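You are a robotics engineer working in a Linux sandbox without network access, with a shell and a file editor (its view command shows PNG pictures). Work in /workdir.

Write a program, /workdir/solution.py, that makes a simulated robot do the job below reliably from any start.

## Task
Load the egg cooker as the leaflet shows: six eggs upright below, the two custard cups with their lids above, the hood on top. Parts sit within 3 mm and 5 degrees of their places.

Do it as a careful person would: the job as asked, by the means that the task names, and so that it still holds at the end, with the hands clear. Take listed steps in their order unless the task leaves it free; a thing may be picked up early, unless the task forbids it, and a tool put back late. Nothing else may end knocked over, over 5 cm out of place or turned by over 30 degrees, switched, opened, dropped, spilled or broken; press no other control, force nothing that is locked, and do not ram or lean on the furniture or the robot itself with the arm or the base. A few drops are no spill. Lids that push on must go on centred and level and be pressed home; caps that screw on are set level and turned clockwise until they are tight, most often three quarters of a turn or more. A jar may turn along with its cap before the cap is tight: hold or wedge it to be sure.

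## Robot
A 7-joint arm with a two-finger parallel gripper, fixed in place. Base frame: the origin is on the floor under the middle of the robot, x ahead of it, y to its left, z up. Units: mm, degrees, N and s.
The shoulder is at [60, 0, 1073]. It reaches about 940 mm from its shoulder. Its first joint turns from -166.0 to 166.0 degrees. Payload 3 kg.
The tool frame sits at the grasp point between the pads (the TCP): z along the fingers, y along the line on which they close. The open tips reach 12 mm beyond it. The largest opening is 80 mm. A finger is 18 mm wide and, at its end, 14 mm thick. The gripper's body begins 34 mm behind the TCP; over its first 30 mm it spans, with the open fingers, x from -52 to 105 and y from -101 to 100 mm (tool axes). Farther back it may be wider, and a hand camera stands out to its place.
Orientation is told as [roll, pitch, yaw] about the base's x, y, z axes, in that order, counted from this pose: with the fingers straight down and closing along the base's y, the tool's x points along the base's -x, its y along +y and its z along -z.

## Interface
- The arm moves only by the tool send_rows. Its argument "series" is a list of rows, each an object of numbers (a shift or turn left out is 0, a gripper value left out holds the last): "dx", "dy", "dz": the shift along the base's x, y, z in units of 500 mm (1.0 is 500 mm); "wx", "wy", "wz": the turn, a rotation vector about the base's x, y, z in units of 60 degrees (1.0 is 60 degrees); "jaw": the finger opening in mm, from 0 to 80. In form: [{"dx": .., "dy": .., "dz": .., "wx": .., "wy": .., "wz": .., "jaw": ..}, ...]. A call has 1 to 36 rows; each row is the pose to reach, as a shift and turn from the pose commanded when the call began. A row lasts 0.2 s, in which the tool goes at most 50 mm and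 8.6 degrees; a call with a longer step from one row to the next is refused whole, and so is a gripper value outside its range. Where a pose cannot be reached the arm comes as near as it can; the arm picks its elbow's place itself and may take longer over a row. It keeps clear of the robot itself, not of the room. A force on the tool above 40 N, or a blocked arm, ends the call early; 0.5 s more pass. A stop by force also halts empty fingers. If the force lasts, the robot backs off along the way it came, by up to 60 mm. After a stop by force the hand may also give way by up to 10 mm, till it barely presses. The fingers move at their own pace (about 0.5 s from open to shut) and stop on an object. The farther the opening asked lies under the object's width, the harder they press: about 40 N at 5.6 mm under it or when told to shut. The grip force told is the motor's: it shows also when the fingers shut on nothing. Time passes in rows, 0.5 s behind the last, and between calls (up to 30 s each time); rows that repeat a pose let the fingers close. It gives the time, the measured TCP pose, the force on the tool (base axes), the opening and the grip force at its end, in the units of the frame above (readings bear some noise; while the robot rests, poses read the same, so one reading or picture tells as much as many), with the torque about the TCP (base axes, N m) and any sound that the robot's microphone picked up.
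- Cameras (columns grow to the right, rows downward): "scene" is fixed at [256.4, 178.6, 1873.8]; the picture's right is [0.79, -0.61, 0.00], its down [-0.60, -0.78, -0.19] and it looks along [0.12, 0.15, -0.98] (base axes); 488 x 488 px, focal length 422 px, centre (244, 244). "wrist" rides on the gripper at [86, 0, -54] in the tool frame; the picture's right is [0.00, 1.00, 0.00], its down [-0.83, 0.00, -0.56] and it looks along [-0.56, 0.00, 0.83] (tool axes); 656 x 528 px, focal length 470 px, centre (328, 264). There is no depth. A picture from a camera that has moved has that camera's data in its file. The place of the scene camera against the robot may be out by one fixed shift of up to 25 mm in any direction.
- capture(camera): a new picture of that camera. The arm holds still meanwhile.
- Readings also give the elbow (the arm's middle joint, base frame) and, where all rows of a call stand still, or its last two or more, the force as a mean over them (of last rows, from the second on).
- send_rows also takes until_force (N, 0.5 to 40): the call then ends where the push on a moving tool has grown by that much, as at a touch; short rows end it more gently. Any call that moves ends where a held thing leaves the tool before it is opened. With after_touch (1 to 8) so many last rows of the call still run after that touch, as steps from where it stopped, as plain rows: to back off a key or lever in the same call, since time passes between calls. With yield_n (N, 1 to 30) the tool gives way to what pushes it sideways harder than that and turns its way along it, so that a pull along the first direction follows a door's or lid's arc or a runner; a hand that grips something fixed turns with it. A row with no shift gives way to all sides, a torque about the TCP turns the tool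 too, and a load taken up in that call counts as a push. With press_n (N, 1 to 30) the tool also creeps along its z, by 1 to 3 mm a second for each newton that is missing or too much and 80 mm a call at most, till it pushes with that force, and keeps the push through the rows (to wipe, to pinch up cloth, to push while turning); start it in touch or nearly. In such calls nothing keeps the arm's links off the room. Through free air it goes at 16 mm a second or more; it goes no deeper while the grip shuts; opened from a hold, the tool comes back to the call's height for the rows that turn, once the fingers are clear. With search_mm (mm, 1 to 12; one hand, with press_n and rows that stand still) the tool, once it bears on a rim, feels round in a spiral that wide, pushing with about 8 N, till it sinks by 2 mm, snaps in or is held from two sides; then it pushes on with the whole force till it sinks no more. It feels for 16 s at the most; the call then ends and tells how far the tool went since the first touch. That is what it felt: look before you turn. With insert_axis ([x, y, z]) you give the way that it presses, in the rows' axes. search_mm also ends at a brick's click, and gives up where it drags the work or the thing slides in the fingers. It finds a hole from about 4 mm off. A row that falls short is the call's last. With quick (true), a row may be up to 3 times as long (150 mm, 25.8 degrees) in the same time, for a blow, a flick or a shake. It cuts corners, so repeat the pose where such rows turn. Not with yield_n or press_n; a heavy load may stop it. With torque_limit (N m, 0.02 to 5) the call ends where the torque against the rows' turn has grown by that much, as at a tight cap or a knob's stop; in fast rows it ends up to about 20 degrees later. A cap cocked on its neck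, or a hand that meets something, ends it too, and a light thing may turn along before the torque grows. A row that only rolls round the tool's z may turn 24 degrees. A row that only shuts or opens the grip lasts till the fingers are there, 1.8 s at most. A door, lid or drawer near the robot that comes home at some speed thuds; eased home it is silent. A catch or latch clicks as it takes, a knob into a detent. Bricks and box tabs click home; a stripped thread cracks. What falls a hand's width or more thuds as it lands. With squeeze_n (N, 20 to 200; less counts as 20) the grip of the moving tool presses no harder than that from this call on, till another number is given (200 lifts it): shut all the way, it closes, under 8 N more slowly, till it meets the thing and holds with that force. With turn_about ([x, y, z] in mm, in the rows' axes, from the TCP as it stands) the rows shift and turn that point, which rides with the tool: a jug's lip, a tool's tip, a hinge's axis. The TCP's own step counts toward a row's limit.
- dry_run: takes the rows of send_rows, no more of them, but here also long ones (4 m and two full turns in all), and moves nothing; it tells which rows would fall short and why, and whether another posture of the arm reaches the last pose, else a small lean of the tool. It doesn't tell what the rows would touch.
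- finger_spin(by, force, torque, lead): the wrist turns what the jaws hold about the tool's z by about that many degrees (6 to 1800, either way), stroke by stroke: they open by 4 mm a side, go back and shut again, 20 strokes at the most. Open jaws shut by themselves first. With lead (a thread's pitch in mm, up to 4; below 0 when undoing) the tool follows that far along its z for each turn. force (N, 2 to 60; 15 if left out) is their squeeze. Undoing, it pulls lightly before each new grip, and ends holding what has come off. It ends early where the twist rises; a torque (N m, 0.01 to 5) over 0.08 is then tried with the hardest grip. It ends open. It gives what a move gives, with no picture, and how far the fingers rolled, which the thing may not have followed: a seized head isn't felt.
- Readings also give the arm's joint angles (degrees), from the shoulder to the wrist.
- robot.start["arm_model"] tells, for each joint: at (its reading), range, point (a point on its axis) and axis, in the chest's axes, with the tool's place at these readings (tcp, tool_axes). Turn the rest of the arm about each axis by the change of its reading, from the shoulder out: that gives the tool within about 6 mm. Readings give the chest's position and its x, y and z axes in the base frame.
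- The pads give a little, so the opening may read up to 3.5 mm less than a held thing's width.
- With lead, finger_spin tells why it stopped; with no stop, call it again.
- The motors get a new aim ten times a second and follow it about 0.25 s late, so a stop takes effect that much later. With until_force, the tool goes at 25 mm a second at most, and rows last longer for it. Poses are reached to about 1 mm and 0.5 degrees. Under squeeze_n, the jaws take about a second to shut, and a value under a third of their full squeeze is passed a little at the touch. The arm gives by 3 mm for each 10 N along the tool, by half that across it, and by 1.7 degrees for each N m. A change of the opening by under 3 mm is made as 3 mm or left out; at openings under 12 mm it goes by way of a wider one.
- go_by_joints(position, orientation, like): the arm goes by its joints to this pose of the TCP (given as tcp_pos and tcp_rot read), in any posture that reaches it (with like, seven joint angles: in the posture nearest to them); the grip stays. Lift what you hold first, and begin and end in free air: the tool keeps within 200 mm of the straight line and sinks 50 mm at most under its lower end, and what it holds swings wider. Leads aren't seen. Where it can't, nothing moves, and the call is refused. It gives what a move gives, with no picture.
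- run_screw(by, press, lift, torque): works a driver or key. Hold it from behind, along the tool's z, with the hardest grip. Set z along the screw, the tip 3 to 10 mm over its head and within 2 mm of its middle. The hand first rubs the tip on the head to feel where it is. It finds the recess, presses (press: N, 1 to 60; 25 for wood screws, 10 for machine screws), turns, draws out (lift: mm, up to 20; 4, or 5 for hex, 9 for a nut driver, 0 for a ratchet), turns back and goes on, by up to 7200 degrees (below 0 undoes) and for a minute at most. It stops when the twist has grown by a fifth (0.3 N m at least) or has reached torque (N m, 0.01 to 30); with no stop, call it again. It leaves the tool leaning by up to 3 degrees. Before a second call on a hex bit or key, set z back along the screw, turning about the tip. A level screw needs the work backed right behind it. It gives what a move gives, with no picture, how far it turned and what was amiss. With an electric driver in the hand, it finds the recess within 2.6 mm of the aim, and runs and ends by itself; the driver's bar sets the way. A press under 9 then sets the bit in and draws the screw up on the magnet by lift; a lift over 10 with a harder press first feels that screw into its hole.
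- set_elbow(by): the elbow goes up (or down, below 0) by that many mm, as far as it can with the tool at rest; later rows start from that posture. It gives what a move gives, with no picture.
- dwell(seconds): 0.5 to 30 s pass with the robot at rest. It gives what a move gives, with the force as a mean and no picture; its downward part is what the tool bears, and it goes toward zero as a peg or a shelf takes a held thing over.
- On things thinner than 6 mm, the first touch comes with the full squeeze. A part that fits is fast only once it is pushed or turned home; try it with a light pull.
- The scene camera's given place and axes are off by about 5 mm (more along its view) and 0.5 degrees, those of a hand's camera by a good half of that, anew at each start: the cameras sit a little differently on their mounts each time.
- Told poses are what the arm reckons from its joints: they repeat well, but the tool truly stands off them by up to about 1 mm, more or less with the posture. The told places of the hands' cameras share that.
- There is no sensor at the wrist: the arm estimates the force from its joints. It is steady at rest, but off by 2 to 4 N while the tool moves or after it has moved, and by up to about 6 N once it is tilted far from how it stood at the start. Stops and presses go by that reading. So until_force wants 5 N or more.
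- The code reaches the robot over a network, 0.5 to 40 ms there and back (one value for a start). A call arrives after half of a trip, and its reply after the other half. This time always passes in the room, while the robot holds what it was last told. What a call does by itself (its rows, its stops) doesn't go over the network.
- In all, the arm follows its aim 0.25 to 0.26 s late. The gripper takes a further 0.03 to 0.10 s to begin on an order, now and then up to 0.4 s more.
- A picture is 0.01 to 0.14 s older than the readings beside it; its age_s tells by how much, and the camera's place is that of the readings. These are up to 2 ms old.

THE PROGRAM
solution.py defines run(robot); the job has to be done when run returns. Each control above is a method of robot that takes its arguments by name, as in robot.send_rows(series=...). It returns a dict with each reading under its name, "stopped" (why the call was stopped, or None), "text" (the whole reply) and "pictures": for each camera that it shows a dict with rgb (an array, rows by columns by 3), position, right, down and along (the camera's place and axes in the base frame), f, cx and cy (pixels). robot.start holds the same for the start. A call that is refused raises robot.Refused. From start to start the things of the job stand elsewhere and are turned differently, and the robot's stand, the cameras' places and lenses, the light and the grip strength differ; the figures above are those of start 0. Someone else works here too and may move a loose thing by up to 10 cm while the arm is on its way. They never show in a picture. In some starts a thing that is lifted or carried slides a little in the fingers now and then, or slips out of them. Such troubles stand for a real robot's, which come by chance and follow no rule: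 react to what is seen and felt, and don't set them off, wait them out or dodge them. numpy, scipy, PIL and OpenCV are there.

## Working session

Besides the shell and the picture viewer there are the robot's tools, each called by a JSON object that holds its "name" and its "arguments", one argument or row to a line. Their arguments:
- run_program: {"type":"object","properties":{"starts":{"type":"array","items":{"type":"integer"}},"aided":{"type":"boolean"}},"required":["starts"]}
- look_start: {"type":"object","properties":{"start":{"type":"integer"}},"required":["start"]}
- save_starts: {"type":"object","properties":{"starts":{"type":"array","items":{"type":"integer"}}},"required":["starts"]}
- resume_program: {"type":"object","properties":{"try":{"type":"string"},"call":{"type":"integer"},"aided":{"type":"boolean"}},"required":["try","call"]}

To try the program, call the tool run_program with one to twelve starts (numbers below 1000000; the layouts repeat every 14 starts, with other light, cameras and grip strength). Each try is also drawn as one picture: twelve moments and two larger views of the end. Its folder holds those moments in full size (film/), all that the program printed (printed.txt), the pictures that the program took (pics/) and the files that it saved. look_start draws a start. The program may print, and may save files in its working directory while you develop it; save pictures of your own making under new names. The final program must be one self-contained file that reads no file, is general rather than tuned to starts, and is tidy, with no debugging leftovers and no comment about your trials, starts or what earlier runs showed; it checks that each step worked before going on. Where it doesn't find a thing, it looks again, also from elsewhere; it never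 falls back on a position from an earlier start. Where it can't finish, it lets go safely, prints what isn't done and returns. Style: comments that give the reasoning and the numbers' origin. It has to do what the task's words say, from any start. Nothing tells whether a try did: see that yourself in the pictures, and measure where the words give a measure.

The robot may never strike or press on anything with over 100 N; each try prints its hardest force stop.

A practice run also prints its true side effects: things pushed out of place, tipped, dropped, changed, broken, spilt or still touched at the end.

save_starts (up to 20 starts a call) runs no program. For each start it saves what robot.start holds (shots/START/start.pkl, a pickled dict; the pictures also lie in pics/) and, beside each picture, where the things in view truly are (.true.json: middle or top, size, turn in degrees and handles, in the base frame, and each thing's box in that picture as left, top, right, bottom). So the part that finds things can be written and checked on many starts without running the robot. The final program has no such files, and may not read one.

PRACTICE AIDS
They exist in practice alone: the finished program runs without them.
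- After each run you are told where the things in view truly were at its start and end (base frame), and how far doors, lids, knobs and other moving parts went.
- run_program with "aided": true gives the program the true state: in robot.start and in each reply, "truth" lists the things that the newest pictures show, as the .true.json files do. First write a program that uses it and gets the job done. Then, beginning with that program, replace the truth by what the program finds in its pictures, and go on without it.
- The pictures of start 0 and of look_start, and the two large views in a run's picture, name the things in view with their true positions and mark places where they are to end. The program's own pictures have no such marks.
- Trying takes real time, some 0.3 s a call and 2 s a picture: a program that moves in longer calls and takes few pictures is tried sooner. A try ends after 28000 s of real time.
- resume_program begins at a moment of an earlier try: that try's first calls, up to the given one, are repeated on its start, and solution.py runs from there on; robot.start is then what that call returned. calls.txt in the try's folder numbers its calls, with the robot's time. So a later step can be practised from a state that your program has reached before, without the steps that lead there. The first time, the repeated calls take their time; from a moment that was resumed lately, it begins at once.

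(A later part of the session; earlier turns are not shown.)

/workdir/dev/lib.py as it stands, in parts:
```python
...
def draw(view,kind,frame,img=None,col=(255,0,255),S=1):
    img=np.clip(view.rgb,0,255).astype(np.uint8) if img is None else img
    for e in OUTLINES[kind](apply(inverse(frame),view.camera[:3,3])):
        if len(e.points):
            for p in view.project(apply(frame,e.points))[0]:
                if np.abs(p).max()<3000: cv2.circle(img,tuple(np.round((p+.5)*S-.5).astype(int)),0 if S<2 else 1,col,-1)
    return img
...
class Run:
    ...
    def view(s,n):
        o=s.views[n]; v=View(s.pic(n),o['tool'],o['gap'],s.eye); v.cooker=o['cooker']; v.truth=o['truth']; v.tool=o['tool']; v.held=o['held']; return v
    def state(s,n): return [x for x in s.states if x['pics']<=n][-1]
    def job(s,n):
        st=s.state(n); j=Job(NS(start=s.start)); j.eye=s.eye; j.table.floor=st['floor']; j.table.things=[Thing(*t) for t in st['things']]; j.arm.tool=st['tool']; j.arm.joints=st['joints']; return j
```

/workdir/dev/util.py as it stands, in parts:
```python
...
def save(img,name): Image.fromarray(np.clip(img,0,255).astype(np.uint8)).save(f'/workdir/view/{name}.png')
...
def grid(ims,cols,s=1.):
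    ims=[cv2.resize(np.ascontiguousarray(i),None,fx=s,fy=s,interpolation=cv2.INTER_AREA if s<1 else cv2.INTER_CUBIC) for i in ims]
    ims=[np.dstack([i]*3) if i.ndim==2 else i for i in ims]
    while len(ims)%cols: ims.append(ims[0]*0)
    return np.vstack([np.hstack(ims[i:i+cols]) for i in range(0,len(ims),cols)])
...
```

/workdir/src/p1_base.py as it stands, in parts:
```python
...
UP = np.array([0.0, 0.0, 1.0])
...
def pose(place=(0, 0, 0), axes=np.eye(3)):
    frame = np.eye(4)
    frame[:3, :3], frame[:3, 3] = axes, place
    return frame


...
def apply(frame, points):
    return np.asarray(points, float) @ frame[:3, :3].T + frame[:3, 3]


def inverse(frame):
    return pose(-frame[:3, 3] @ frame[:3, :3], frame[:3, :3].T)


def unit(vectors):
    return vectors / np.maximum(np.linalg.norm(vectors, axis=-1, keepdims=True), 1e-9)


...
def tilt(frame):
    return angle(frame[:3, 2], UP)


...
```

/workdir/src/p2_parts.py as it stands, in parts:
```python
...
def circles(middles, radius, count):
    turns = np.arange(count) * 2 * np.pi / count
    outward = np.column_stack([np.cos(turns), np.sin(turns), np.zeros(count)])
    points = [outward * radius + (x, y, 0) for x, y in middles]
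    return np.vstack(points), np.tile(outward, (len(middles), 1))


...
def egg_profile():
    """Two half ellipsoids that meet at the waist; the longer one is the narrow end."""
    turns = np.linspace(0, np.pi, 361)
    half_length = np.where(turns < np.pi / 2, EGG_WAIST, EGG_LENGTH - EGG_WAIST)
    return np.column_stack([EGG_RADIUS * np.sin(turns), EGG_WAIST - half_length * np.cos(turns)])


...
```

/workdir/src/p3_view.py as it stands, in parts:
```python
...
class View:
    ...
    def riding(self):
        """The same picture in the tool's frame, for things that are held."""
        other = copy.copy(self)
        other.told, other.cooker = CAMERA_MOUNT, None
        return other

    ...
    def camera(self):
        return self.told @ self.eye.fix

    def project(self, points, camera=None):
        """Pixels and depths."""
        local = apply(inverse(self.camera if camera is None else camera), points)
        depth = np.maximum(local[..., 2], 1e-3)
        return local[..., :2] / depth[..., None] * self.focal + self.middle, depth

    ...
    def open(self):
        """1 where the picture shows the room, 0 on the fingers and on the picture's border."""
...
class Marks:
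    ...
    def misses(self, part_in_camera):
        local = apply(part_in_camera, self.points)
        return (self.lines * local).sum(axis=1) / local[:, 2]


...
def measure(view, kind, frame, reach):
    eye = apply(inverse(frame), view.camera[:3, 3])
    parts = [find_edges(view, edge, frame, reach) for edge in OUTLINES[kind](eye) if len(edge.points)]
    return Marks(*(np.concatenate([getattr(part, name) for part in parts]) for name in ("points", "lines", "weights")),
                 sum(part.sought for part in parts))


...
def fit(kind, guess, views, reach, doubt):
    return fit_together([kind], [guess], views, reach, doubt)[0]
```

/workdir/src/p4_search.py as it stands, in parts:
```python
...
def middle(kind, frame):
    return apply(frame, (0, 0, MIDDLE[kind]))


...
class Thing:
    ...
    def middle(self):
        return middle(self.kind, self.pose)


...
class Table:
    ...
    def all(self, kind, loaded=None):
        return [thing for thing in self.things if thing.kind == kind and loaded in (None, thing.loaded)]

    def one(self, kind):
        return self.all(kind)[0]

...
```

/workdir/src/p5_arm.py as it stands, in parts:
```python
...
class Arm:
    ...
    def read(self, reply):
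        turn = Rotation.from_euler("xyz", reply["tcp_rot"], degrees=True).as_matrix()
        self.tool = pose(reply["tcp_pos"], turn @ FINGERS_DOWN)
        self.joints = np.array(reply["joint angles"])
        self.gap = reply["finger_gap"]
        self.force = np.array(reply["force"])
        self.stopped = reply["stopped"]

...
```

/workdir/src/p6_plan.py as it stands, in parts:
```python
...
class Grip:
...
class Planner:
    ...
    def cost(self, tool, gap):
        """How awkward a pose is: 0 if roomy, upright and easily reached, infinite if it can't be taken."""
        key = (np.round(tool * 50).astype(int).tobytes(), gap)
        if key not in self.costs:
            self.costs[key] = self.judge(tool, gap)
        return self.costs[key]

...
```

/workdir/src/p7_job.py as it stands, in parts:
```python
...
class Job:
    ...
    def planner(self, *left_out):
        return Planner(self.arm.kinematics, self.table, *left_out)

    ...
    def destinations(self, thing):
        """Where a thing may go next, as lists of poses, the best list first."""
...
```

{"name": "run_program", "arguments": {
  "starts": [2,3,12],
  "aided": true
}}

```text
start 2: the program ran to its end; ended at 1069 s after 689 calls; force stops 0; side effects: none; picture: runs/014_start2/film.png
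truly, at the start (base frame, mm): egg rack middle [98.0, 515.0, 769.0], turned -45.0 degrees; egg middle [477.0, 84.0, 782.0], turned -45.0 degrees; egg middle [632.0, 301.0, 776.0], turned -136.0 degrees; egg middle [521.0, 40.0, 782.0], turned -45.0 degrees; egg middle [418.0, 111.0, 776.0], turned 140.0 degrees; egg middle [607.0, -123.0, 762.0], turned 80.0 degrees; egg middle [656.0, -60.0, 762.0], turned -121.0 degrees; steam collar middle [200.0, 726.0, 777.0], turned 154.0 degrees; cup shelf middle [310.0, 281.0, 766.0], turned -45.0 degrees; custard cup middle [350.0, 544.0, 768.0], turned 121.0 degrees; cup lid middle [200.0, 407.0, 761.0], turned -4.0 degrees; custard cup middle [547.0, 292.0, 768.0], turned -45.0 degrees; cup lid middle [494.0, 221.0, 761.0], turned 105.0 degrees; steam hood middle [713.0, 158.0, 793.0], turned 121.0 degrees; black work board middle [380.0, 352.0, 752.0], turned -45.0 degrees; egg cooker middle [420.0, 392.0, 778.0], turned -45.0 degrees
truly, at the end (base frame, mm): egg rack middle [422.0, 396.0, 815.0], turned -45.0 degrees; egg middle [400.0, 374.0, 814.0], turned -112.0 degrees; egg middle [488.0, 374.0, 814.0], turned 132.0 degrees; egg middle [357.0, 418.0, 814.0], turned 81.0 degrees; egg middle [444.0, 418.0, 813.0], turned 60.0 degrees; egg middle [444.0, 330.0, 814.0], turned -158.0 degrees; egg middle [401.0, 461.0, 814.0], turned 123.0 degrees; steam collar middle [420.0, 398.0, 836.0], turned 135.0 degrees; cup shelf middle [310.0, 281.0, 766.0], turned -45.0 degrees; custard cup middle [350.0, 544.0, 768.0], turned 121.0 degrees; cup lid middle [200.0, 407.0, 761.0], turned -4.0 degrees; custard cup middle [547.0, 292.0, 768.0], turned -45.0 degrees; cup lid middle [494.0, 221.0, 761.0], turned 105.0 degrees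; steam hood middle [713.0, 158.0, 793.0], turned 121.0 degrees
found no way to the egg's place
found no way to grip the egg
the collar is not where it was
no collar was found
no collar was found
no collar was found
no collar was found
no collar was found
no collar was found
CRASH

start 3: the program ran to its end; ended at 1244 s after 606 calls; force stops 0; side effects: none; picture: runs/014_start3/film.png
truly, at the start (base frame, mm): egg rack middle [168.0, 646.0, 769.0], turned 131.0 degrees; egg middle [750.0, -40.0, 762.0], turned 84.0 degrees; egg middle [663.0, 199.0, 782.0], turned -45.0 degrees; egg middle [663.0, 111.0, 782.0], turned -45.0 degrees; egg middle [500.0, 207.0, 776.0], turned -147.0 degrees; egg middle [706.0, 67.0, 782.0], turned -45.0 degrees; egg middle [853.0, 61.0, 761.0], turned -168.0 degrees; steam collar middle [351.0, 747.0, 779.0], turned -54.0 degrees; cup shelf middle [451.0, 352.0, 766.0], turned -45.0 degrees; custard cup middle [462.0, 589.0, 768.0], turned -45.0 degrees; cup lid middle [255.0, 444.0, 760.0], turned -92.0 degrees; custard cup middle [688.0, 363.0, 768.0], turned -45.0 degrees; cup lid middle [609.0, 260.0, 761.0], turned 20.0 degrees; steam hood middle [869.0, 243.0, 793.0], turned 68.0 degrees; black work board middle [522.0, 423.0, 752.0], turned -45.0 degrees; egg cooker middle [561.0, 462.0, 778.0], turned -45.0 degrees
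truly, at the end (base frame, mm): egg rack middle [564.0, 466.0, 815.0], turned 135.0 degrees; egg middle [585.0, 400.0, 814.0], turned -143.0 degrees; egg middle [542.0, 444.0, 814.0], turned -108.0 degrees; egg middle [498.0, 488.0, 814.0], turned -37.0 degrees; steam collar middle [563.0, 468.0, 835.0], turned -45.0 degrees; cup shelf middle [565.0, 465.0, 873.0], turned -45.0 degrees; custard cup middle [602.0, 427.0, 877.0], turned 75.0 degrees; cup lid middle [602.0, 427.0, 904.0], turned -50.0 degrees; custard cup middle [528.0, 503.0, 881.0], turned -103.0 degrees; cup lid middle [529.0, 503.0, 908.0], turned 59.0 degrees; steam hood middle [561.0, 470.0, 909.0], turned 135.0 degrees; egg cooker middle [561.0, 463.0, 778.0], turned -45.0 degrees; black work board middle [522.0, 423.0, 752.0], turned -45.0 degrees; egg cooker leaflet middle [763.0, 631.0, 873.0], turned -45.0 degrees
CRASH

start 12: the program ran to its end; ended at 950 s after 438 calls; force stops 0; side effects: none; picture: runs/014_start12/film.png
truly, at the start (base frame, mm): egg rack middle [133.0, 621.0, 769.0], turned -45.0 degrees; egg middle [513.0, 190.0, 781.0], turned -45.0 degrees; egg middle [699.0, 39.0, 761.0], turned 4.0 degrees; egg middle [683.0, 355.0, 776.0], turned 157.0 degrees; egg middle [600.0, 190.0, 781.0], turned -45.0 degrees; egg middle [728.0, 79.0, 762.0], turned 49.0 degrees; egg middle [644.0, 146.0, 781.0], turned -45.0 degrees; steam collar middle [256.0, 802.0, 779.0], turned -165.0 degrees; cup shelf middle [345.0, 387.0, 766.0], turned -45.0 degrees; custard cup middle [332.0, 596.0, 768.0], turned -110.0 degrees; cup lid middle [262.0, 548.0, 761.0], turned 45.0 degrees; custard cup middle [619.0, 429.0, 768.0], turned 103.0 degrees; cup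 lid middle [486.0, 290.0, 761.0], turned 149.0 degrees; steam hood middle [757.0, 215.0, 793.0], turned 124.0 degrees
truly, at the end (base frame, mm): egg rack middle [459.0, 501.0, 815.0], turned -45.0 degrees; egg middle [393.0, 523.0, 814.0], turned -128.0 degrees; egg middle [437.0, 479.0, 813.0], turned 0.0 degrees; egg middle [481.0, 436.0, 813.0], turned 0.0 degrees; steam collar middle [459.0, 501.0, 831.0], turned 135.0 degrees; cup shelf middle [458.0, 500.0, 869.0], turned -45.0 degrees; custard cup middle [496.0, 461.0, 878.0], turned 13.0 degrees; cup lid middle [421.0, 535.0, 902.0], turned 25.0 degrees; custard cup middle [421.0, 535.0, 875.0], turned 73.0 degrees; cup lid middle [495.0, 465.0, 905.0], turned 163.0 degrees; steam hood middle [455.0, 505.0, 905.0], turned 135.0 degrees; egg cooker middle [455.0, 498.0, 778.0], turned -45.0 degrees; black work board middle [416.0, 458.0, 752.0], turned -45.0 degrees; egg cooker leaflet middle [659.0, 665.0, 873.0], turned -39.0 degrees
```

```bash
cd /workdir && for s in 12 3; do echo == $s; grep -c elbow runs/014_start$s/notes.txt; grep -v elbow runs/014_start$s/notes.txt | sed -n '/study collar/,$p' | cut -c1-175 | head -42; done
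```

```text
== 12
1
[288|p79] study collar [256.2 800.8 799.5] tilt 0 true-est [-0.2  1.2 -2. ] tilt 0/0.2 dyaw -0.6
[294|p80]  pick sc 0.49/229 0.61/217 0.48/93 stance [-164.8   -0.1    0.5] gap 9.0/9.0 q3 22
[297|p81]  hand sc 0.61/35 slid [0. 0. 0.] [0. 0. 0.] true-est [ 0.3  0.4 -2.1] tilt 1/0.2 dyaw -0.4
[300|p81]  drop off-seat [ 0.3  0.6 -0.2] stance [135.3  -0.    0.2] force [0.1 0.1 1. ]
[307|p83]  check True sc 0.44/217 0.42/217 off [0. 0. 0.] 0.0 true-est [ 0.3  0.9 -1.6] tilt 0/0.1 dyaw -0.0 | free 0.45 1.2 0.6 seated 0.43
[311|p85] study shelf [345.6 387.2 752.7] tilt 0 true-est [-0.5  0.8 -0.7] tilt 0/0.2 dyaw 0.0
[316|p86]  pick sc 0.92/136 0.94/188 0.96/139 stance [45.  -0.2 -0.2] gap 27.7/28.0 q3 14
[319|p87]  hand sc 0.76/23 slid [ 0.2  0.1 -0.2] [-0.1  0.1  0. ] true-est [ 0.3  0.4 -0.3] tilt 0/0.3 dyaw -0.1
[322|p87]  drop off-seat [-0.   0.5 -1.6] stance [45.1 -0.2 -0.3] force [-0.5  0.2 -0.4]
[328|p89]  check True sc 0.67/145 0.71/131 off [-0.1 -0.2 -0.1] 0.0 true-est [ 0.4  1.  -2. ] tilt 0/0.0 dyaw -0.0 | free 0.82 1.7 0.1 seated 0.69
[332|p91] study cup [619.3 429.  784.9] tilt 0 true-est [-0.4  0.  -0.9] tilt 0/0.3
[338|p92]  pick sc 0.85/72 0.66/72 0.84/72 stance [135.2  -0.1  -9.6] gap 55.9/56.0 q3 21
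[341|p93]  hand sc 0.59/31 slid [-3.1 -0.   3.3] [ 0.1  1.7 -0. ] true-est [-0.2 -2.6  1.8] tilt 0/1.8
[344|p93]  drop off-seat [-0.1  0.1 -3. ] stance [105.1   0.1 -11.7] force [ 0.5 -0.3  1.4]
[350|p95]  check True sc 0.63/72 0.60/72 off [ 0.  -2.6 -0.1] 0.0 true-est [-0.1  0.2 -1.8] tilt 0/0.0 | free 0.65 2.7 0.2 seated 0.61
[354|p97] study cup [332.2 595.9 785.3] tilt 1 true-est [-0.1  0.4 -1.3] tilt 0/0.9
[359|p98]  pick sc 0.74/72 0.75/72 0.89/72 stance [-13.7  -0.2 -19.8] gap 55.6/56.0 q3 -2
[363|p99]  hand sc 0.54/36 slid [-4.7  0.2  7.1] [-0.2  3.9  0.1] true-est [ 1.  -5.7  3.6] tilt 0/4.0
[366|p99]  drop off-seat [ 0.3 -0.3  1.8] stance [104.9   0.  -24. ] force [-1.1  0.  -0.2]
[373|p101]  check True sc 0.23/72 0.42/72 off [0.5 0.3 0. ] 0.0 true-est [-0.5 -0.8  1. ] tilt 8/0.0 | free 0.64 1.9 7.9 seated 0.33
[377|p103] study lid [263.1 548.1 755.5] tilt 0 true-est [-1.1 -0.1 -0.5] tilt 0/0.1
[382|p104]  pick sc 0.91/72 0.95/72 0.92/72 stance [124.9   0.1   0.1] gap 14.7/16.0 q3 22
[385|p105]  hand sc 0.84/44 slid [-0.   0.1 -0.1] [ 0.1 -0.8 -0. ] true-est [-0.6  0.5 -0.3] tilt 0/0.7
[388|p105]  drop off-seat [ 0.5  0.3 -0.9] stance [105.    0.2   1. ] force [0.2 1.1 0.1]
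[394|p107]  check True sc 0.62/72 0.64/72 off [ 0.5  0.  -0.1] 0.0 true-est [-0.6  0.2 -1.7] tilt 0/0.0 | free 0.73 1.1 1.0 seated 0.63
[398|p109] study lid [487.3 289.9 755.8] tilt 0 true-est [-0.3  0.1 -0.8] tilt 0/0.1
[403|p110]  pick sc 0.95/72 0.93/72 0.98/72 stance [76.7 -0.3  0.1] gap 14.7/16.0 q3 11
[406|p111]  hand sc 0.73/43 slid [-0.1  0.1 -0.3] [ 0.  -2.6 -0. ] true-est [-0.5  0.3 -1. ] tilt 1/3.0
[409|p111]  drop off-seat [-0.4  0.8  2.2] stance [90.  -0.3  2.6] force [ 0.6  1.6 -1.2]
[415|p113]  check True sc 0.39/72 0.29/72 off [-0.8  0.7 -0. ] 0.0 true-est [-0.7  1.5  1. ] tilt 8/0.0 | free 0.70 2.4 8.9 seated 0.34
[419|p115] study hood [756.8 214.5 818.3] tilt 0 true-est [ 0.2  0.6 -0.8] tilt 0/0.1 dyaw -0.1
[425|p116]  pick sc 0.74/120 0.73/120 0.56/113 stance [123.8   0.3  -0.1] gap 13.9/12.0 q3 16
[428|p117]  hand sc 0.86/30 slid [ 4.   0.1 -0.6] [ 0.2  0.1 -0. ] true-est [-3.4  3.6 -0.4] tilt 0/0.3 dyaw -0.1
[431|p117]  drop off-seat [0.6 0.4 2.8] stance [134.6  -0.   -0.4] force [ 0.3  1.4 -0.6]
[438|p119]  check True sc 0.33/120 0.28/120 off [-1.   2.8  0. ] 1.1 true-est [-2.5  2.2  2.5] tilt 2/0.0 dyaw 1.1 | free 0.71 5.0 2.2 seated 0.31
[438|p119] cpu 35
== 3
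8
[272|p74] study collar [350.2 746.7 800.3] tilt 0 true-est [ 0.8  0.3 -2.8] tilt 0/0.1 dyaw 0.5
[277|p75]  pick sc 0.62/236 0.60/229 0.51/151 stance [125.2  -0.1  -0.3] gap 8.6/9.0 q3 22
[280|p76]  hand sc 0.47/43 slid [ 2.1 -0.   0.6] [0.  1.6 0. ] true-est [-1.3  1.8 -2.6] tilt 0/1.4 dyaw -0.2
[283|p76]  drop off-seat [0.3 0.8 4.3] stance [135.1  -0.1  -2.3] force [ 0.9  1.6 -0.8]
[290|p78]  check True sc 0.27/217 0.24/217 off [0. 0. 0.] 0.0 true-est [-1.   2.8  2.1] tilt 2/0.1 dyaw 0.0 | free 0.41 4.7 2.2 seated 0.25
[294|p80] study shelf [450.5 352.4 753.1] tilt 0 true-est [ 0.5 -0.4 -1.1] tilt 0/0.2 dyaw 0.0
[299|p81]  pick sc 0.94/146 0.93/187 0.96/143 stance [44.9  0.3  0.1] gap 27.6/28.0 q3 18
[302|p82]  hand sc 0.56/44 slid [-0.3  0.1 -0.1] [ 0.4 -0.3 -0.1] true-est [-0.3  0.6 -0.9] tilt 0/0.5 dyaw 0.0
[305|p82]  drop off-seat [0.1 1.3 4.4] stance [45.1  0.9  0.2] force [ 0.4  0.3 -0.5]
[311|p84]  check True sc 0.37/146 0.37/146 off [0.5 1.1 0. ] 0.1 true-est [ 0.5 -0.3  1.6] tilt 2/0.1 dyaw 0.1 | free 0.76 2.7 2.3 seated 0.37
[315|p86] study cup [687.6 362.6 785.4] tilt 1 true-est [ 0.4  0.2 -1.4] tilt 0/0.6
[321|p87]  pick sc 0.86/72 0.73/72 0.82/72 stance [133.4   0.   -9.9] gap 55.2/56.0 q3 29
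[324|p88]  hand sc 0.57/35 slid [-1.3  0.   1.4] [-0.1  1.   0. ] true-est [-0.3 -1.1 -0.4] tilt 0/0.7
[327|p88]  drop off-seat [0.2 0.1 4.4] stance [ 74.6   0.2 -11.3] force [ 0.4  0.6 -0.5]
[333|p90]  check True sc 0.11/72 0.22/72 off [ 0.8 -0.2  0. ] 0.0 true-est [-0.9 -0.6  3.5] tilt 2/0.1 | free 0.63 4.9 2.5 seated 0.16
[337|p92] study cup [461.2 589.1 785.7] tilt 0 true-est [ 0.8 -0.  -1.7] tilt 0/0.4
[342|p93]  pick sc 0.69/72 0.85/72 0.90/72 stance [-30.    0.  -19.7] gap 55.7/56.0 q3 -3
[346|p94]  hand sc 0.55/37 slid [-0.9  0.2  1. ] [ 0.5 -0.5 -0.2] true-est [-0.2 -0.4 -1.3] tilt 1/0.9
[349|p94]  drop off-seat [-0.1 -0.5  1.2] stance [ 89.9   0.4 -19.5] force [-0.2  0.4 -0.2]
[356|p96]  check True sc 0.61/72 0.59/72 off [ 0.  -1.3  0. ] 0.0 true-est [ 0.1  0.6 -0.3] tilt 2/0.2 | free 0.69 2.0 2.3 seated 0.60
[360|p98] study lid [608.3 259.9 756.4] tilt 0 true-est [ 0.6  0.1 -1.4] tilt 0/0.3
[365|p99]  pick sc 0.94/72 0.94/72 0.97/72 stance [65.6  0.2 -0. ] gap 14.6/16.0 q3 -1
[368|p100]  hand sc 0.81/44 slid [-0.   0.3 -1. ] [-0.2 -3.2 -0. ] true-est [-0.3 -0.1 -1.3] tilt 1/3.4
[371|p100]  drop off-seat [0.1 0.2 6.2] stance [105.   -0.2   2.9] force [0.8 0.  1.1]
[377|p102]  check True sc 0.16/72 0.10/72 off [1.7 0.2 0. ] 0.0 true-est [-0.7 -0.8  3.4] tilt 2/0.1 | free 0.71 5.2 2.6 seated 0.13
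[381|p104] study lid [255.1 445.5 756. ] tilt 21 true-est [ 0.5 -0.  -1.6] tilt 21/20.7
[386|p105]  pick sc 0.93/72 0.96/72 0.99/72 stance [60.9 -6.1 -9.7] gap 14.6/16.0 q3 4
[389|p106]  hand sc 0.79/41 slid [-0.   0.1  0.6] [ 0.1 -0.9  0. ] true-est [-0.3  0.3 -0.4] tilt 0/1.0
[392|p106]  drop off-seat [ 0.1 -0.   0.5] stance [104.9   0.4  10.6] force [1.  1.2 1.9]
[399|p108]  check True sc 0.56/72 0.54/72 off [-0.2  0.5  0. ] 0.0 true-est [ 0.2 -0.9 -0.3] tilt 2/0.2 | free 0.73 1.1 2.7 seated 0.55
[403|p110] study hood [868.  242.3 818.6] tilt 1 true-est [ 1.3  0.7 -1.1] tilt 0/0.6 dyaw 0.6
[408|p111]  pick sc 0.66/120 0.70/120 0.48/101 stance [ 67.2   0.5 -29.9] gap 13.9/12.0 q3 18
[411|p112]  hand sc 0.58/36 slid [ 3.7  0.  -3.7] [ 0.4 -0.1 -0. ] true-est [-3.7  4.  -1.4] tilt 1/0.6 dyaw 0.5
[414|p112]  drop off-seat [ 1.6 -1.2  7.2] stance [134.9   0.2 -30.5] force [-0.1  1.7 -0.3]
[422|p114]  check False sc 0.28/120 0.24/120 off [-3.9  3.7  6.4] 4.6 true-est [ 0.8 -0.2 -0.3] tilt 5/4.8 dyaw 0.3 | free 0.74 8.3 4.6 seated 0.26
[426|p116] study hood [561.  470.2 933.7] tilt 5 true-est [ 0.6 -0.6 -0.3] tilt 5/4.9 dyaw 0.1
[432|p117]  pick sc 0.76/120 0.70/120 0.66/111 stance [134.6   0.6  -5. ] gap 13.9/12.0 q3 25
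[435|p118]  hand sc 0.78/37 slid [ 5.2  0.1 -0.5] [ 0.4  0.2 -0. ] true-est [-2.6  2.7 -0.9] tilt 0/0.4 dyaw 0.4
[438|p118]  drop off-seat [-0.3  0.6 13.6] stance [135.    0.3  -0.8] force [ 0.2  0.8 -0.9]
[445|p120]  check False sc 0.31/120 0.27/120 off [-2.   1.5  6.3] 4.5 true-est [ 0.9 -0.  -0.3] tilt 5/4.7 dyaw 0.1 | free 0.76 6.8 4.5 seated 0.29
[449|p122] study hood [563.  467.8 934. ] tilt 5 true-est [ 0.6 -0.1 -0.6] tilt 5/4.8 dyaw -0.0
[455|p123]  pick sc 0.78/120 0.72/120 0.63/111 stance [135.2   0.6  -4.9] gap 13.9/12.0 q3 26
```

```bash
cd /workdir && for s in 12 3; do echo == $s; sed -n '1,/study collar/p' runs/014_start$s/notes.txt | grep "TROUBLE\|STOP\|check\|elbow\|bear" | cut -c1-150; done; echo == 2;  grep -v "pick\|elbow" runs/014_start2/notes.txt | sed -n '/p4[0-9]\]/,$p' | cut -c1-165 | head -40
```

```text
== 12
[33|p16] bearings fix [0.6 0.1 0.9] floor 749.3 missing []
[55|p22]  check True sc 0.61/167 0.59/151 off [ 0.6  0.2 -0.1] 0.1 true-est [-0.4  0.4 -1.2] tilt 0/0.1 dyaw -0.1 | free 0.65 1.5 0.1 seated 0.60
[75|p27]  check True sc 0.90/96 0.89/96 off [-0.3  0.2 -1.3] 1.0 true-est [-0.2  0.  -0.5] tilt 0/1.0 | free 0.94 1.4 1.0 seated 0.89
[95|p32]  check True sc 0.75/96 0.75/96 off [ 0.3  0.1 -0.8] 1.1 true-est [-0.7  0.3 -1.1] tilt 1/1.1 | free 0.80 0.9 1.1 seated 0.75
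[115|p37]  check True sc 0.85/96 0.89/96 off [ 0.3 -0.8 -0.8] 0.5 true-est [-0.8  0.8 -1.1] tilt 0/0.5 | free 0.92 1.1 0.5 seated 0.87
[136|p42]  check True sc 0.88/96 0.89/96 off [ 0.3  0.1 -0.3] 1.1 true-est [-1.   0.4 -1.5] tilt 1/1.0 | free 0.91 0.4 1.1 seated 0.88
[157|p47]  check False sc 0.00/0 0.00/0 off [ 119.  -330.5  -32.6] 42.9 true-est [ 0.2  0.6 -1.5] tilt 40/42.9 | free 0.84 352.8 42.9 seated 0.00
[179|p52]  check False sc 0.60/96 0.62/96 off [-1.7  0.1 -0.2] 6.5 true-est [-0.9  0.1 -0.7] tilt 5/6.4 | free 0.84 1.7 6.5 seated 0.61
[200|p57]  check True sc 0.89/96 0.86/96 off [-0.1  0.5 -0.1] 1.2 true-est [-0.3  0.  -0.7] tilt 1/1.2 | free 0.90 0.6 1.2 seated 0.88
[221|p62]  check False sc 0.00/0 0.00/0 off [ 118.5 -334.8  -30.9] 86.3 true-est [ 0.2  1.  -1.2] tilt 90/86.3 | free 0.75 356.5 86.3 seated 0.00
[242|p67]  check False sc 0.00/0 0.00/0 off [ 119.4 -330.9  -32.2] 39.5 true-est [-0.4  0.1 -2. ] tilt 35/39.5 | free 0.81 353.2 39.5 seated 0.00
[264|p72]  check False sc 0.65/96 0.69/96 off [-1.  -0.3 -0.1] 5.6 true-est [-0.5  0.5 -1.8] tilt 4/5.5 | free 0.87 1.1 5.6 seated 0.67
[284|p77]  check True sc 0.84/96 0.85/96 off [-0.3 -0.  -0.4] 1.5 true-est [ 0.   0.2 -1.5] tilt 1/1.6 | free 0.88 0.5 1.5 seated 0.84
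== 3
[28|p13]   elbow  [ 67.  33. -25.  92.  20.  59.  82.] 39.2
[34|p16] bearings fix [-0.2  0.3 -4.4] floor 749.5 missing []
[56|p22]  check True sc 0.48/167 0.66/164 off [-0.2  0.3 -0.1] 0.3 true-est [ 0.7  0.3 -1.5] tilt 0/0.2 dyaw 0.3 | free 0.63 1.5 0.3 seated 0.57
[77|p27]  check True sc 0.90/96 0.89/96 off [-0.3 -0.2 -0.4] 0.8 true-est [ 1.   0.2 -1.8] tilt 1/0.9 | free 0.90 0.5 0.8 seated 0.89
[97|p32]  check True sc 0.69/96 0.72/96 off [ 0.   0.6 -0.3] 3.1 true-est [ 0.6 -0.2 -1.7] tilt 1/3.1 | free 0.78 0.7 3.1 seated 0.71
[117|p37]  check True sc 0.76/96 0.82/96 off [-0.3  0.2 -1.1] 1.6 true-est [ 0.6  0.2 -1.1] tilt 0/1.5 | free 0.91 1.2 1.6 seated 0.79
[139|p42]  check True sc 0.87/96 0.87/96 off [-0.3  0.  -0.7] 1.4 true-est [ 0.6 -0.  -1.7] tilt 1/1.6 | free 0.92 0.7 1.4 seated 0.87
[161|p47]  check False sc 0.00/0 0.00/0 off [  77.9 -202.7  -32. ] 65.8 true-est [ 0.5 -0.4 -1.2] tilt 64/66.0 | free 0.76 250.7 65.8 seated 0.00
[179|p50]   elbow  [ 54.  36. -30. 113. -35.  52. -52.] 385.8
[183|p51]   elbow  [ 45.  19. -27. 128.  11.  32.  35.] 393.9
[185|p52]  check False sc 0.00/0 0.00/0 off [  33.3 -245.3  -33.6] 11.3 true-est [ 0.8  0.1 -1.3] tilt 11/11.4 | free 0.96 249.9 11.3 seated 0.00
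[205|p57]  check True sc 0.80/96 0.86/96 off [-0.6 -0.6 -0.3] 1.7 true-est [ 0.6  0.1 -1.5] tilt 0/1.8 | free 0.89 0.9 1.7 seated 0.83
[222|p60]   elbow  [  -8.   26.   28.  126.   91.    5. -120.] 480.3
[225|p61]   elbow  [ 25.  18.  -7. 127.  -1.  33.  43.] 486.0
[227|p62]  check False sc 0.00/0 0.00/0 off [  33.8 -242.7  -31.9] 39.3 true-est [ 1.  -0.5 -2.4] tilt 37/39.4 | free 0.84 247.1 39.3 seated 0.00
[244|p65]   elbow  [  7.  32.  29. 112.   8.  27. -66.] 523.4
[248|p67]  check False sc 0.66/96 0.62/96 off [0.3 0.4 0.1] 4.3 true-est [ 0.8  0.  -2.1] tilt 5/4.4 | free 0.88 0.5 4.3 seated 0.64
[268|p72]  check True sc 0.81/96 0.88/96 off [-0.3 -0.1 -0.1] 1.7 true-est [ 0.3  0.3 -1.8] tilt 1/1.9 | free 0.90 0.3 1.7 seated 0.85
== 2
[100|p40]  drop off-seat [ 1.2 -0.  -0.6] stance [45.1  0.1 -0.3] force [-0.1 -3.4  1.6]
[107|p42]  check True sc 0.85/96 0.87/96 off [-0.1 -0.3 -0.4] 1.0 true-est [ 1.6 -0.7 -2.1] tilt 1/0.9 | free 0.91 0.5 1.0 seated 0.86
[112|p44] study egg [417.4 112.4 773.9] tilt 2 true-est [ 0.5 -1.5 -0.9] tilt 0/1.7
[123|p45]  drop off-seat [ 0.6 -0.4 -1.4] stance [44.7  0.1 -0.1] force [ 2.9 -0.6  4. ]
[130|p47]  check True sc 0.60/96 0.72/96 off [-0.7 -0.8 -1.2] 1.0 true-est [ 1.3 -1.  -2.3] tilt 1/0.9 | free 0.79 1.6 1.0 seated 0.66
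[134|p49] study egg [521.1  41.8 780. ] tilt 1 true-est [-0.1 -1.9 -1. ] tilt 0/0.8
[145|p50]  drop off-seat [ 0.2 -0.7 -0.9] stance [-179.9   -0.2    0.2] force [-0.4 -0.2  0.6]
[152|p52]  check True sc 0.83/96 0.85/96 off [ 0.1 -0.1 -0.3] 0.2 true-est [ 1.2 -0.7 -2.4] tilt 1/0.2 | free 0.90 0.3 0.2 seated 0.84
[156|p54] study egg [631.9 303.6 774. ] tilt 1 true-est [ 0.1 -2.6 -1. ] tilt 0/1.3
[161|p55] TROUBLE in put found no way to the egg's place
[166|p55]  drop off-seat [144.4 -71.5 -38.7] stance [ 27.  -12.2   0.2] force [-0.4 -1.5  1.3]
[174|p57] study egg [653.3 -57.2 763.2] tilt 82 true-est [ 0.1 -1.4 -1.6] tilt 85/82.5
[184|p58]  drop off-seat [ 122.5 -333.2  -33.8] stance [ 44.6   0.2 -14.8] force [-0.9  0.4  0.5]
[190|p60]  check False sc 0.00/0 0.00/0 off [ 122.4 -331.9  -33. ] 33.5 true-est [ 0.1 -1.5 -2. ] tilt 30/33.5 | free 0.79 385.2 33.5 seated 0.00
[194|p62] study egg [ 604.3 -120.7  763.4] tilt 107 true-est [-0.1 -1.9 -0.5] tilt 110/107.3
[204|p63]  drop off-seat [  37.3 -242.4  -24.7] stance [ 44.9  -0.1 -25. ] force [0.6 2.9 1.8]
[210|p65]  check False sc 0.00/0 0.00/0 off [  34.4 -244.6  -32.2] 35.2 true-est [ 0.9 -0.7 -2.7] tilt 32/35.2 | free 0.84 249.1 35.2 seated 0.00
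[214|p67] study egg [478.1  86.8 780.8] tilt 37 true-est [ 0.6 -1.  -2.2] tilt 32/36.7
[224|p68]  drop off-seat [ 1.  -1.2 -0.6] stance [ 89.8   0.1 -16.8] force [ 1.6 -1.9 -0.6]
[231|p70]  check False sc 0.60/96 0.57/96 off [ 0.4 -0.7  0. ] 5.2 true-est [ 1.2 -0.1 -1.4] tilt 6/5.3 | free 0.89 0.8 5.2 seated 0.58
[235|p72] study egg [444.  331.  812.4] tilt 4 true-est [ 1.  -0.8 -0.4] tilt 6/3.9
[245|p73]  drop off-seat [ 1.   0.2 -1.7] stance [ 89.9  -0.1 -10.4] force [1.5 1.3 5.1]
[251|p75]  check True sc 0.76/96 0.82/96 off [ 0.3 -0.5 -0.3] 2.7 true-est [ 1.2 -0.5 -2.2] tilt 3/2.8 | free 0.90 0.6 2.7 seated 0.79
[255|p77] study egg [565.6  -1.  780.8] tilt 35 true-est [ 0.2 -1.2 -2.2] tilt 30/34.6
[266|p78]  drop off-seat [ 1.4 -0.5 -0.6] stance [-179.9   -0.2  -25. ] force [0.2 0.5 0.3]
[275|p80]  check False sc 0.57/96 0.62/96 off [ 0.3 -0.4  0.2] 7.3 true-est [ 1.1 -0.5 -1.6] tilt 6/7.3 | free 0.89 0.6 7.3 seated 0.59
[279|p82] study egg [487.6 375.  812.9] tilt 6 true-est [ 1.  -1.1 -0.9] tilt 6/6.3
[289|p83]  drop off-seat [ 0.6 -0.5 -2. ] stance [90.2  0.1 10.1] force [-2.1 -2.3  4.9]
[295|p85]  check True sc 0.80/96 0.75/96 off [-0.1 -0.4 -0.8] 2.8 true-est [ 1.4 -0.3 -1.8] tilt 2/2.9 | free 0.91 0.9 2.8 seated 0.78
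[299|p87] study egg [631.2 303.3 774. ] tilt 1 true-est [ 0.8 -1.3 -1. ] tilt 0/0.8
[299|p87] TROUBLE in advance found no way to grip the egg
[304|p89] study egg [631.4 303.5 773.6] tilt 2 true-est [ 0.6 -1.7 -0.6] tilt 0/2.2
[314|p90]  drop off-seat [ 1.2 -0.5 -0.3] stance [0. 0. 0.] force [ 1.1 -0.1  1.3]
[320|p92]  check True sc 0.79/96 0.81/96 off [-0.2 -0.2 -0.1] 1.2 true-est [ 1.  -0.8 -2.3] tilt 1/1.2 | free 0.83 0.3 1.2 seated 0.80
[324|p94] study collar [197.6 727.5 798.1] tilt 3 true-est [ 2.3 -0.4 -2.6] tilt 3/3.4 dyaw -0.5
[332|p96]  hand sc 0.75/23 slid [5.6 0.1 1. ] [ 0.1 -1.1 -0.1] true-est [-2.3  2.8 -1.8] tilt 1/1.0 dyaw -0.2
[335|p96]  drop off-seat [-0.1  0.6  8.9] stance [135.2  -0.2   0.9] force [-1.1 -0.5 -1.1]
[343|p98]  check False sc 0.24/217 0.29/217 off [-2.6  0.6  9.7] 1.0 true-est [ 0.6  1.5 -7.2] tilt 2/0.9 dyaw 0.5 | free 0.23 10.1 1.0 seated 0.26
[347|p100] study collar [418.8 398.6 857.2] tilt 2 true-est [ 1.7 -1.  -2.7] tilt 2/2.2 dyaw 0.1
[356|p102]  hand sc 0.77/22 slid [ 5.   0.1 -0. ] [ 0.1 -0.7  0.1] true-est [-1.4  2.3 -1.9] tilt 0/0.6 dyaw 0.2
```

```bash
cd /workdir && cat > dev/p1.py <<'E'
import sys; sys.path.insert(0,'/workdir/dev')
import lib
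from lib import *
G=lib.__dict__
# collect groups of views of one egg: (views, pose guess, true tilt)
groups=[]
for run in ('012','014_start2','014_start3','014_start12'):
    R=Run(run)
    for st in R.states:
        n=st['pics']
        if n<17 or n-1 not in R.views or R.views[n]['held']: continue
        tool=R.views[n]['tool']; V=[R.view(n-1),R.view(n)]
        eggs=[t for t in st['things'] if t[0]=='egg']
        for k,p,l in eggs:
            m=middle('egg',p); px=[v.project(m)[0] for v in V]
            if max(np.abs(x-V[0].middle).max() for x in px)<25:
                T=min((t for t in V[1].truth if t['name']=='egg'),key=lambda t:np.linalg.norm(m-t['centre']))
                if np.linalg.norm(m-T['centre'])<7: groups.append([V,p,T['tilt']])
print(len(groups))
def profile(c):
    t=np.linspace(0,np.pi,361); u=-np.cos(t)
    return np.column_stack([c[0]*np.sin(t)*(1-c[1]*u+c[3]*u*u),28+c[2]*u])
def evaluate(prof,show=True):
    G['EGG_PROFILE']=prof
    th,res,err=[],[],[]
    for g in groups:
        V,p,tt=g; f=fit('egg',p,V,2.,(5,5,5,30,30,30)); err.append((tt,tilt(f.pose),f.score))
        for v in V:
            m=measure(v,'egg',f.pose,1.2); pc=inverse(v.camera)@f.pose
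            r=m.misses(pc)*apply(pc,m.points)[:,2]/v.focal
            ok=(m.weights>.9)&(np.abs(r)<.8); th+=list(m.points[ok,2]); res+=list(-r[ok])
    th,res,err=np.array(th),np.array(res),np.array(err)
    b=np.array([0,1,3,6,10,15,20,25,30,35,40,45,50,53,55,57])
    print(' res',np.array([np.median(res[(th>=x)&(th<y)]) for x,y in zip(b,b[1:])]),'rms %.3f'%res.std())
    for lo,hi in((0,3),(3,15),(15,50),(50,120)):
        e=err[(err[:,0]>=lo)&(err[:,0]<hi)]; d=e[:,1]-e[:,0]; print('   tilt',lo,hi,len(e),'err %.2f +- %.2f score %.3f'%(d.mean(),d.std(),e[:,2].mean()),end=';')
    print()
evaluate(egg_profile())
for c in ((21.4,.11,28,0),(21.3,.15,28,0),(21.3,.11,28,-.03)):
    print(c); evaluate(profile(c))
E
time python dev/p1.py
```

```text
79
 res [-0.08  0.16  0.33  0.04  0.02 -0.17 -0.2  -0.06 -0.02  0.01 -0.08 -0.08 -0.08 -0.04  0.08] rms 0.254
   tilt 0 3 43 err 0.71 +- 0.66 score 0.894;   tilt 3 15 13 err 0.07 +- 1.06 score 0.897;   tilt 15 50 12 err 3.42 +- 1.26 score 0.862;   tilt 50 120 11 err 0.11 +- 3.61 score 0.755;
(21.4, 0.11, 28, 0)
 res [-0.03  0.21  0.3   0.09  0.05 -0.17 -0.19 -0.09 -0.02  0.07  0.03  0.01 -0.1  -0.06 -0.14] rms 0.264
   tilt 0 3 43 err 0.65 +- 0.62 score 0.865;   tilt 3 15 13 err -0.09 +- 1.06 score 0.891;   tilt 15 50 12 err 3.04 +- 1.06 score 0.817;   tilt 50 120 11 err -0.38 +- 4.39 score 0.720;
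(21.3, 0.15, 28, 0)
 res [-0.03  0.2   0.23  0.05  0.1  -0.21 -0.17 -0.06  0.08  0.17  0.15  0.06 -0.12 -0.04 -0.17] rms 0.294
   tilt 0 3 43 err 0.42 +- 0.55 score 0.828;   tilt 3 15 13 err -0.19 +- 0.61 score 0.855;   tilt 15 50 12 err 2.74 +- 1.35 score 0.715;   tilt 50 120 11 err -0.98 +- 4.80 score 0.629;
(21.3, 0.11, 28, -0.03)
 res [-0.02  0.23  0.34  0.27  0.2  -0.05 -0.07  0.02  0.09  0.2   0.16  0.13 -0.06 -0.01 -0.1 ] rms 0.277
   tilt 0 3 43 err 1.72 +- 0.88 score 0.772;   tilt 3 15 13 err -0.00 +- 1.64 score 0.800;   tilt 15 50 12 err 4.31 +- 1.46 score 0.740;   tilt 50 120 11 err -0.78 +- 5.32 score 0.686;
real	0m11.313s
user	0m9.575s
sys	0m1.615s
```

```bash
cd /workdir && python - <<'E'
s=open('dev/p1.py').read()
s=s[:s.index('evaluate(egg_profile())')]
s+='''
A=np.linspace(0,np.pi,361)  # normal's angle from -z
N=np.column_stack([np.sin(A),-np.cos(A)])
h0=(N@(egg_profile()-(0,28)).T).max(axis=1)
KS=[0,2,3,4,5,6,7,8,9,10]
def from_h(h):
    d=np.gradient(h,A); d[0]=d[-1]=0; T=np.column_stack([np.cos(A),np.sin(A)])
    return h[:,None]*N+d[:,None]*T+(0,28)
c=np.linalg.lstsq(np.cos(np.outer(A,[1]+KS)),h0,rcond=None)[0]; c1=c[0]; c=c[1:]
for it in range(6):
    h=c1*np.cos(A)+np.cos(np.outer(A,KS))@c; prof=from_h(h); G['EGG_PROFILE']=prof
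    H=np.diag([1.]+[k**2*3. for k in KS[1:]]); b=np.zeros(len(KS))
    for g in groups:
        V,p,tt=g; f=fit('egg',p,V,2.,(5,5,5,30,30,30)); g[1]=f.pose; rows=[];rs=[]
        for v in V:
            m=measure(v,'egg',f.pose,1.5); pc=inverse(v.camera)@f.pose; loc=apply(pc,m.points)
            r=m.misses(pc)*loc[:,2]/v.focal; n=unit(m.lines)@v.camera[:3,:3].T; P=apply(f.pose,m.points)-middle('egg',f.pose)
            a=np.arccos(np.clip(-n@f.pose[:3,2],-1,1)); w=np.sqrt(m.weights)/(1+(r/.4)**2)/.2
            rows.append(np.hstack([n,np.cross(P,n),np.cos(np.outer(a,KS))])*w[:,None]); rs.append(-r*w)
        J=np.vstack(rows); r=np.concatenate(rs); z=f.pose[:3,2]; ax=unit(np.cross(UP,z))
        if tt>0 or tilt(f.pose)>0:
            J=np.vstack([J,np.r_[0,0,0,ax,np.zeros(len(KS))]/np.radians(.15)]); r=np.r_[r,np.radians(tt-tilt(f.pose))/np.radians(.15)]
        M=J.T@J; y=J.T@r; Pi=np.linalg.inv(M[:6,:6]+np.eye(6)*1e-2)
        H+=M[6:,6:]-M[6:,:6]@Pi@M[:6,6:]; b+=y[6:]-M[6:,:6]@Pi@y[:6]
    c=c+np.linalg.solve(H,b)
print(c1,c); evaluate(prof); print(prof[::15].round(2).tolist()); np.save('dev/eggprof.npy',prof)
'''
open('dev/p2.py','w').write(s)
E
time python dev/p2.py
```

```text
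79
0.33326590419892116 [25.1   3.51 -0.52 -0.25 -0.05 -0.02  0.04  0.04  0.02  0.01]
 res [ 0.09 -0.02 -0.02 -0.05  0.01  0.02 -0.03  0.01 -0.    0.02 -0.03  0.02 -0.04 -0.05  0.03] rms 0.203
   tilt 0 3 43 err 0.34 +- 0.53 score 0.847;   tilt 3 15 13 err -0.24 +- 0.79 score 0.922;   tilt 15 50 12 err 0.91 +- 0.47 score 0.898;   tilt 50 120 11 err 0.72 +- 1.00 score 0.842;
[[0.0, -0.2], [2.39, -0.04], [5.33, 0.55], [8.51, 1.63], [11.07, 2.88], [12.65, 3.92], [13.78, 4.92], [15.17, 6.52], [16.95, 9.21], [18.75, 12.87], [20.18, 17.09], [21.08, 21.61], [21.39, 26.41], [21.06, 31.38], [20.1, 36.25], [18.55, 40.8], [16.53, 44.91], [14.19, 48.42], [11.8, 51.15], [9.61, 53.09], [7.62, 54.42], [5.68, 55.38], [3.71, 56.05], [1.8, 56.43], [0.0, 56.55]]
real	0m17.117s
user	0m15.801s
sys	0m1.499s
```

```bash
cd /workdir && sed -i 's/^KS=.*/KS=[0,2,3,4,5]/' dev/p2.py && python dev/p2.py | head -3 && python - <<'E'
import sys; sys.path.insert(0,'/workdir/dev')
from lib import *
R=Run('014_start12'); ims=[]
def show(n,kind,frame,box,S=3,ride=False):
    v=R.view(n); v=v.riding() if ride else v
    im=cv2.resize(np.clip(v.rgb*1.15,0,255).astype(np.uint8),None,fx=S,fy=S,interpolation=cv2.INTER_CUBIC); draw(v,kind,frame,im,S=S)
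    if kind=='shelf':
        for r,z in((25,10),(29,10)):
            for p in v.project(apply(frame,circles([(-53,0),(53,0)],r,24)[0]+(0,0,z)))[0]: cv2.circle(im,tuple(np.round((p+.5)*S).astype(int)),1,(0,0,255),-1)
    c=(v.project(apply(frame,box))[0]*S).astype(int); x=int(np.clip(c[0]-240,0,im.shape[1]-480)); y=int(np.clip(c[1]-240,0,im.shape[0]-480)); ims.append(im[y:y+480,x:x+480])
def th(n,k,i=0): return [t[1] for t in R.state(n)['things'] if t[0]==k][i]
for n in (114,115): show(n,'hood',th(115,'hood'),(0,0,80),4)
show(117,'hood',inverse(R.views[117]['held'][1]),(0,0,80),2,True)
cups=[t[1] for t in R.state(91)['things'] if t[0]=='cup']; cup=min(cups,key=lambda p:abs(p[0,3]-619))
show(90,'cup',cup,(0,0,25),2)
for n in (84,85): show(n,'shelf',th(85,'shelf'),(53,0,5),4)
save(grid(ims,3),'v')
E
```

```text
79
0.3331554639683522 [25.1   3.53 -0.53 -0.21 -0.06]
 res [-0.01 -0.08  0.06 -0.04 -0.03  0.01 -0.02  0.03  0.    0.01 -0.05 -0.   -0.02 -0.   -0.04] rms 0.201
```

View /workdir/view/v.png

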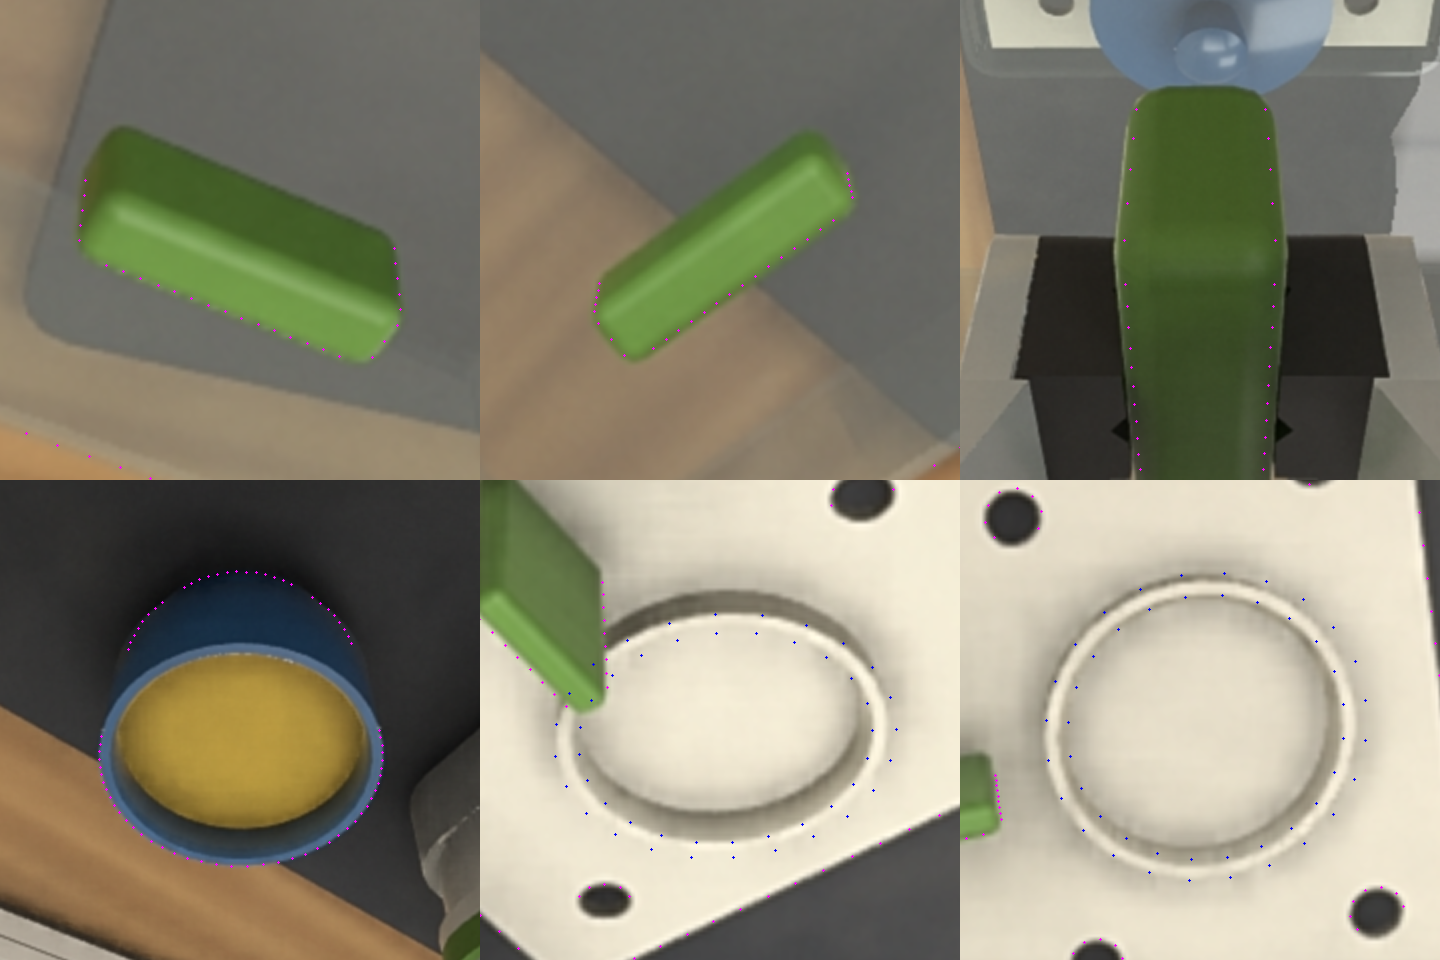

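```bash
cd /workdir && grep "p55\]\|p8[79]\]\|p90" runs/014_start2/notes.txt | cut -c1-150; python - <<'E'
import sys; sys.path.insert(0,'/workdir/dev')
from lib import *
R=Run('014_start2'); j=R.job(55); K=j.arm.kinematics
t=min(j.table.all('egg'),key=lambda t:abs(t.middle[0]-631)+abs(t.middle[1]-303)); g=Grip(inverse(t.pose)@j.arm.tool,43,49); P=j.planner(t)
print(j.arm.joints,j.arm.stance)
seats=j.destinations(t)[1]; c=np.array([P.cost(s@g.tool,49) for s in seats]); print(np.sort(c)[:6]); c=np.array([P.cost(s@g.tool,53) for s in seats]); print(np.sort(c)[:6])
for k,p,l in R.state(55)['things']: print(k,(inverse(j.table.one('cooker').pose)@p)[:3,3].round(),end=' ')
E
```

```text
[161|p55]  pick sc 0.89/96 0.96/96 0.95/96 stance [ 27.  -12.2   0.3] gap 41.3/43.7 q3 -28
[161|p55] TROUBLE in put found no way to the egg's place
[166|p55]  drop off-seat [144.4 -71.5 -38.7] stance [ 27.  -12.2   0.2] force [-0.4 -1.5  1.3]
[170|p55]   elbow  [ 53.  32. -25. 104.   0.  48.   4.] 328.8
[299|p87] study egg [631.2 303.3 774. ] tilt 1 true-est [ 0.8 -1.3 -1. ] tilt 0/0.8
[299|p87] TROUBLE in advance found no way to grip the egg
[304|p89] study egg [631.4 303.5 773.6] tilt 2 true-est [ 0.6 -1.7 -0.6] tilt 0/2.2
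[309|p90]  pick sc 0.89/96 0.95/96 0.95/96 stance [91.7  0.1  1.3] gap 41.1/43.0 q3 9
[314|p90]  drop off-seat [ 1.2 -0.5 -0.3] stance [0. 0. 0.] force [ 1.1 -0.1  1.3]
[ 56.4  46.6 -28.  102.3  13.1  37.7  -1.7] [630.7  305.1  782.4   27.03 -12.2    0.3 ]
[4.2  4.55  inf  inf  inf  inf]
[inf inf inf inf inf inf]
cooker [0. 0. 0.] leaflet [ -32. -143.   -3.] rack [ 1. -1. 46.] shelf [ -1. 160.  -1.] hood [-372.  -38.   -1.] tray [-321.  149.   -1.] cup [157. -54.  -0.] lid [166. 150.   0.] egg [ 0. 31. 38.] egg [  0. -30.  37.] egg [62. 31. 38.] egg [-214.  -83.    0.] egg [-477.  251.   27.] egg [-480.  157.  -10.] collar [391. -74.  -2.] lid [-174.   72.    0.] cup [-160.  -16.   -1.] 
```

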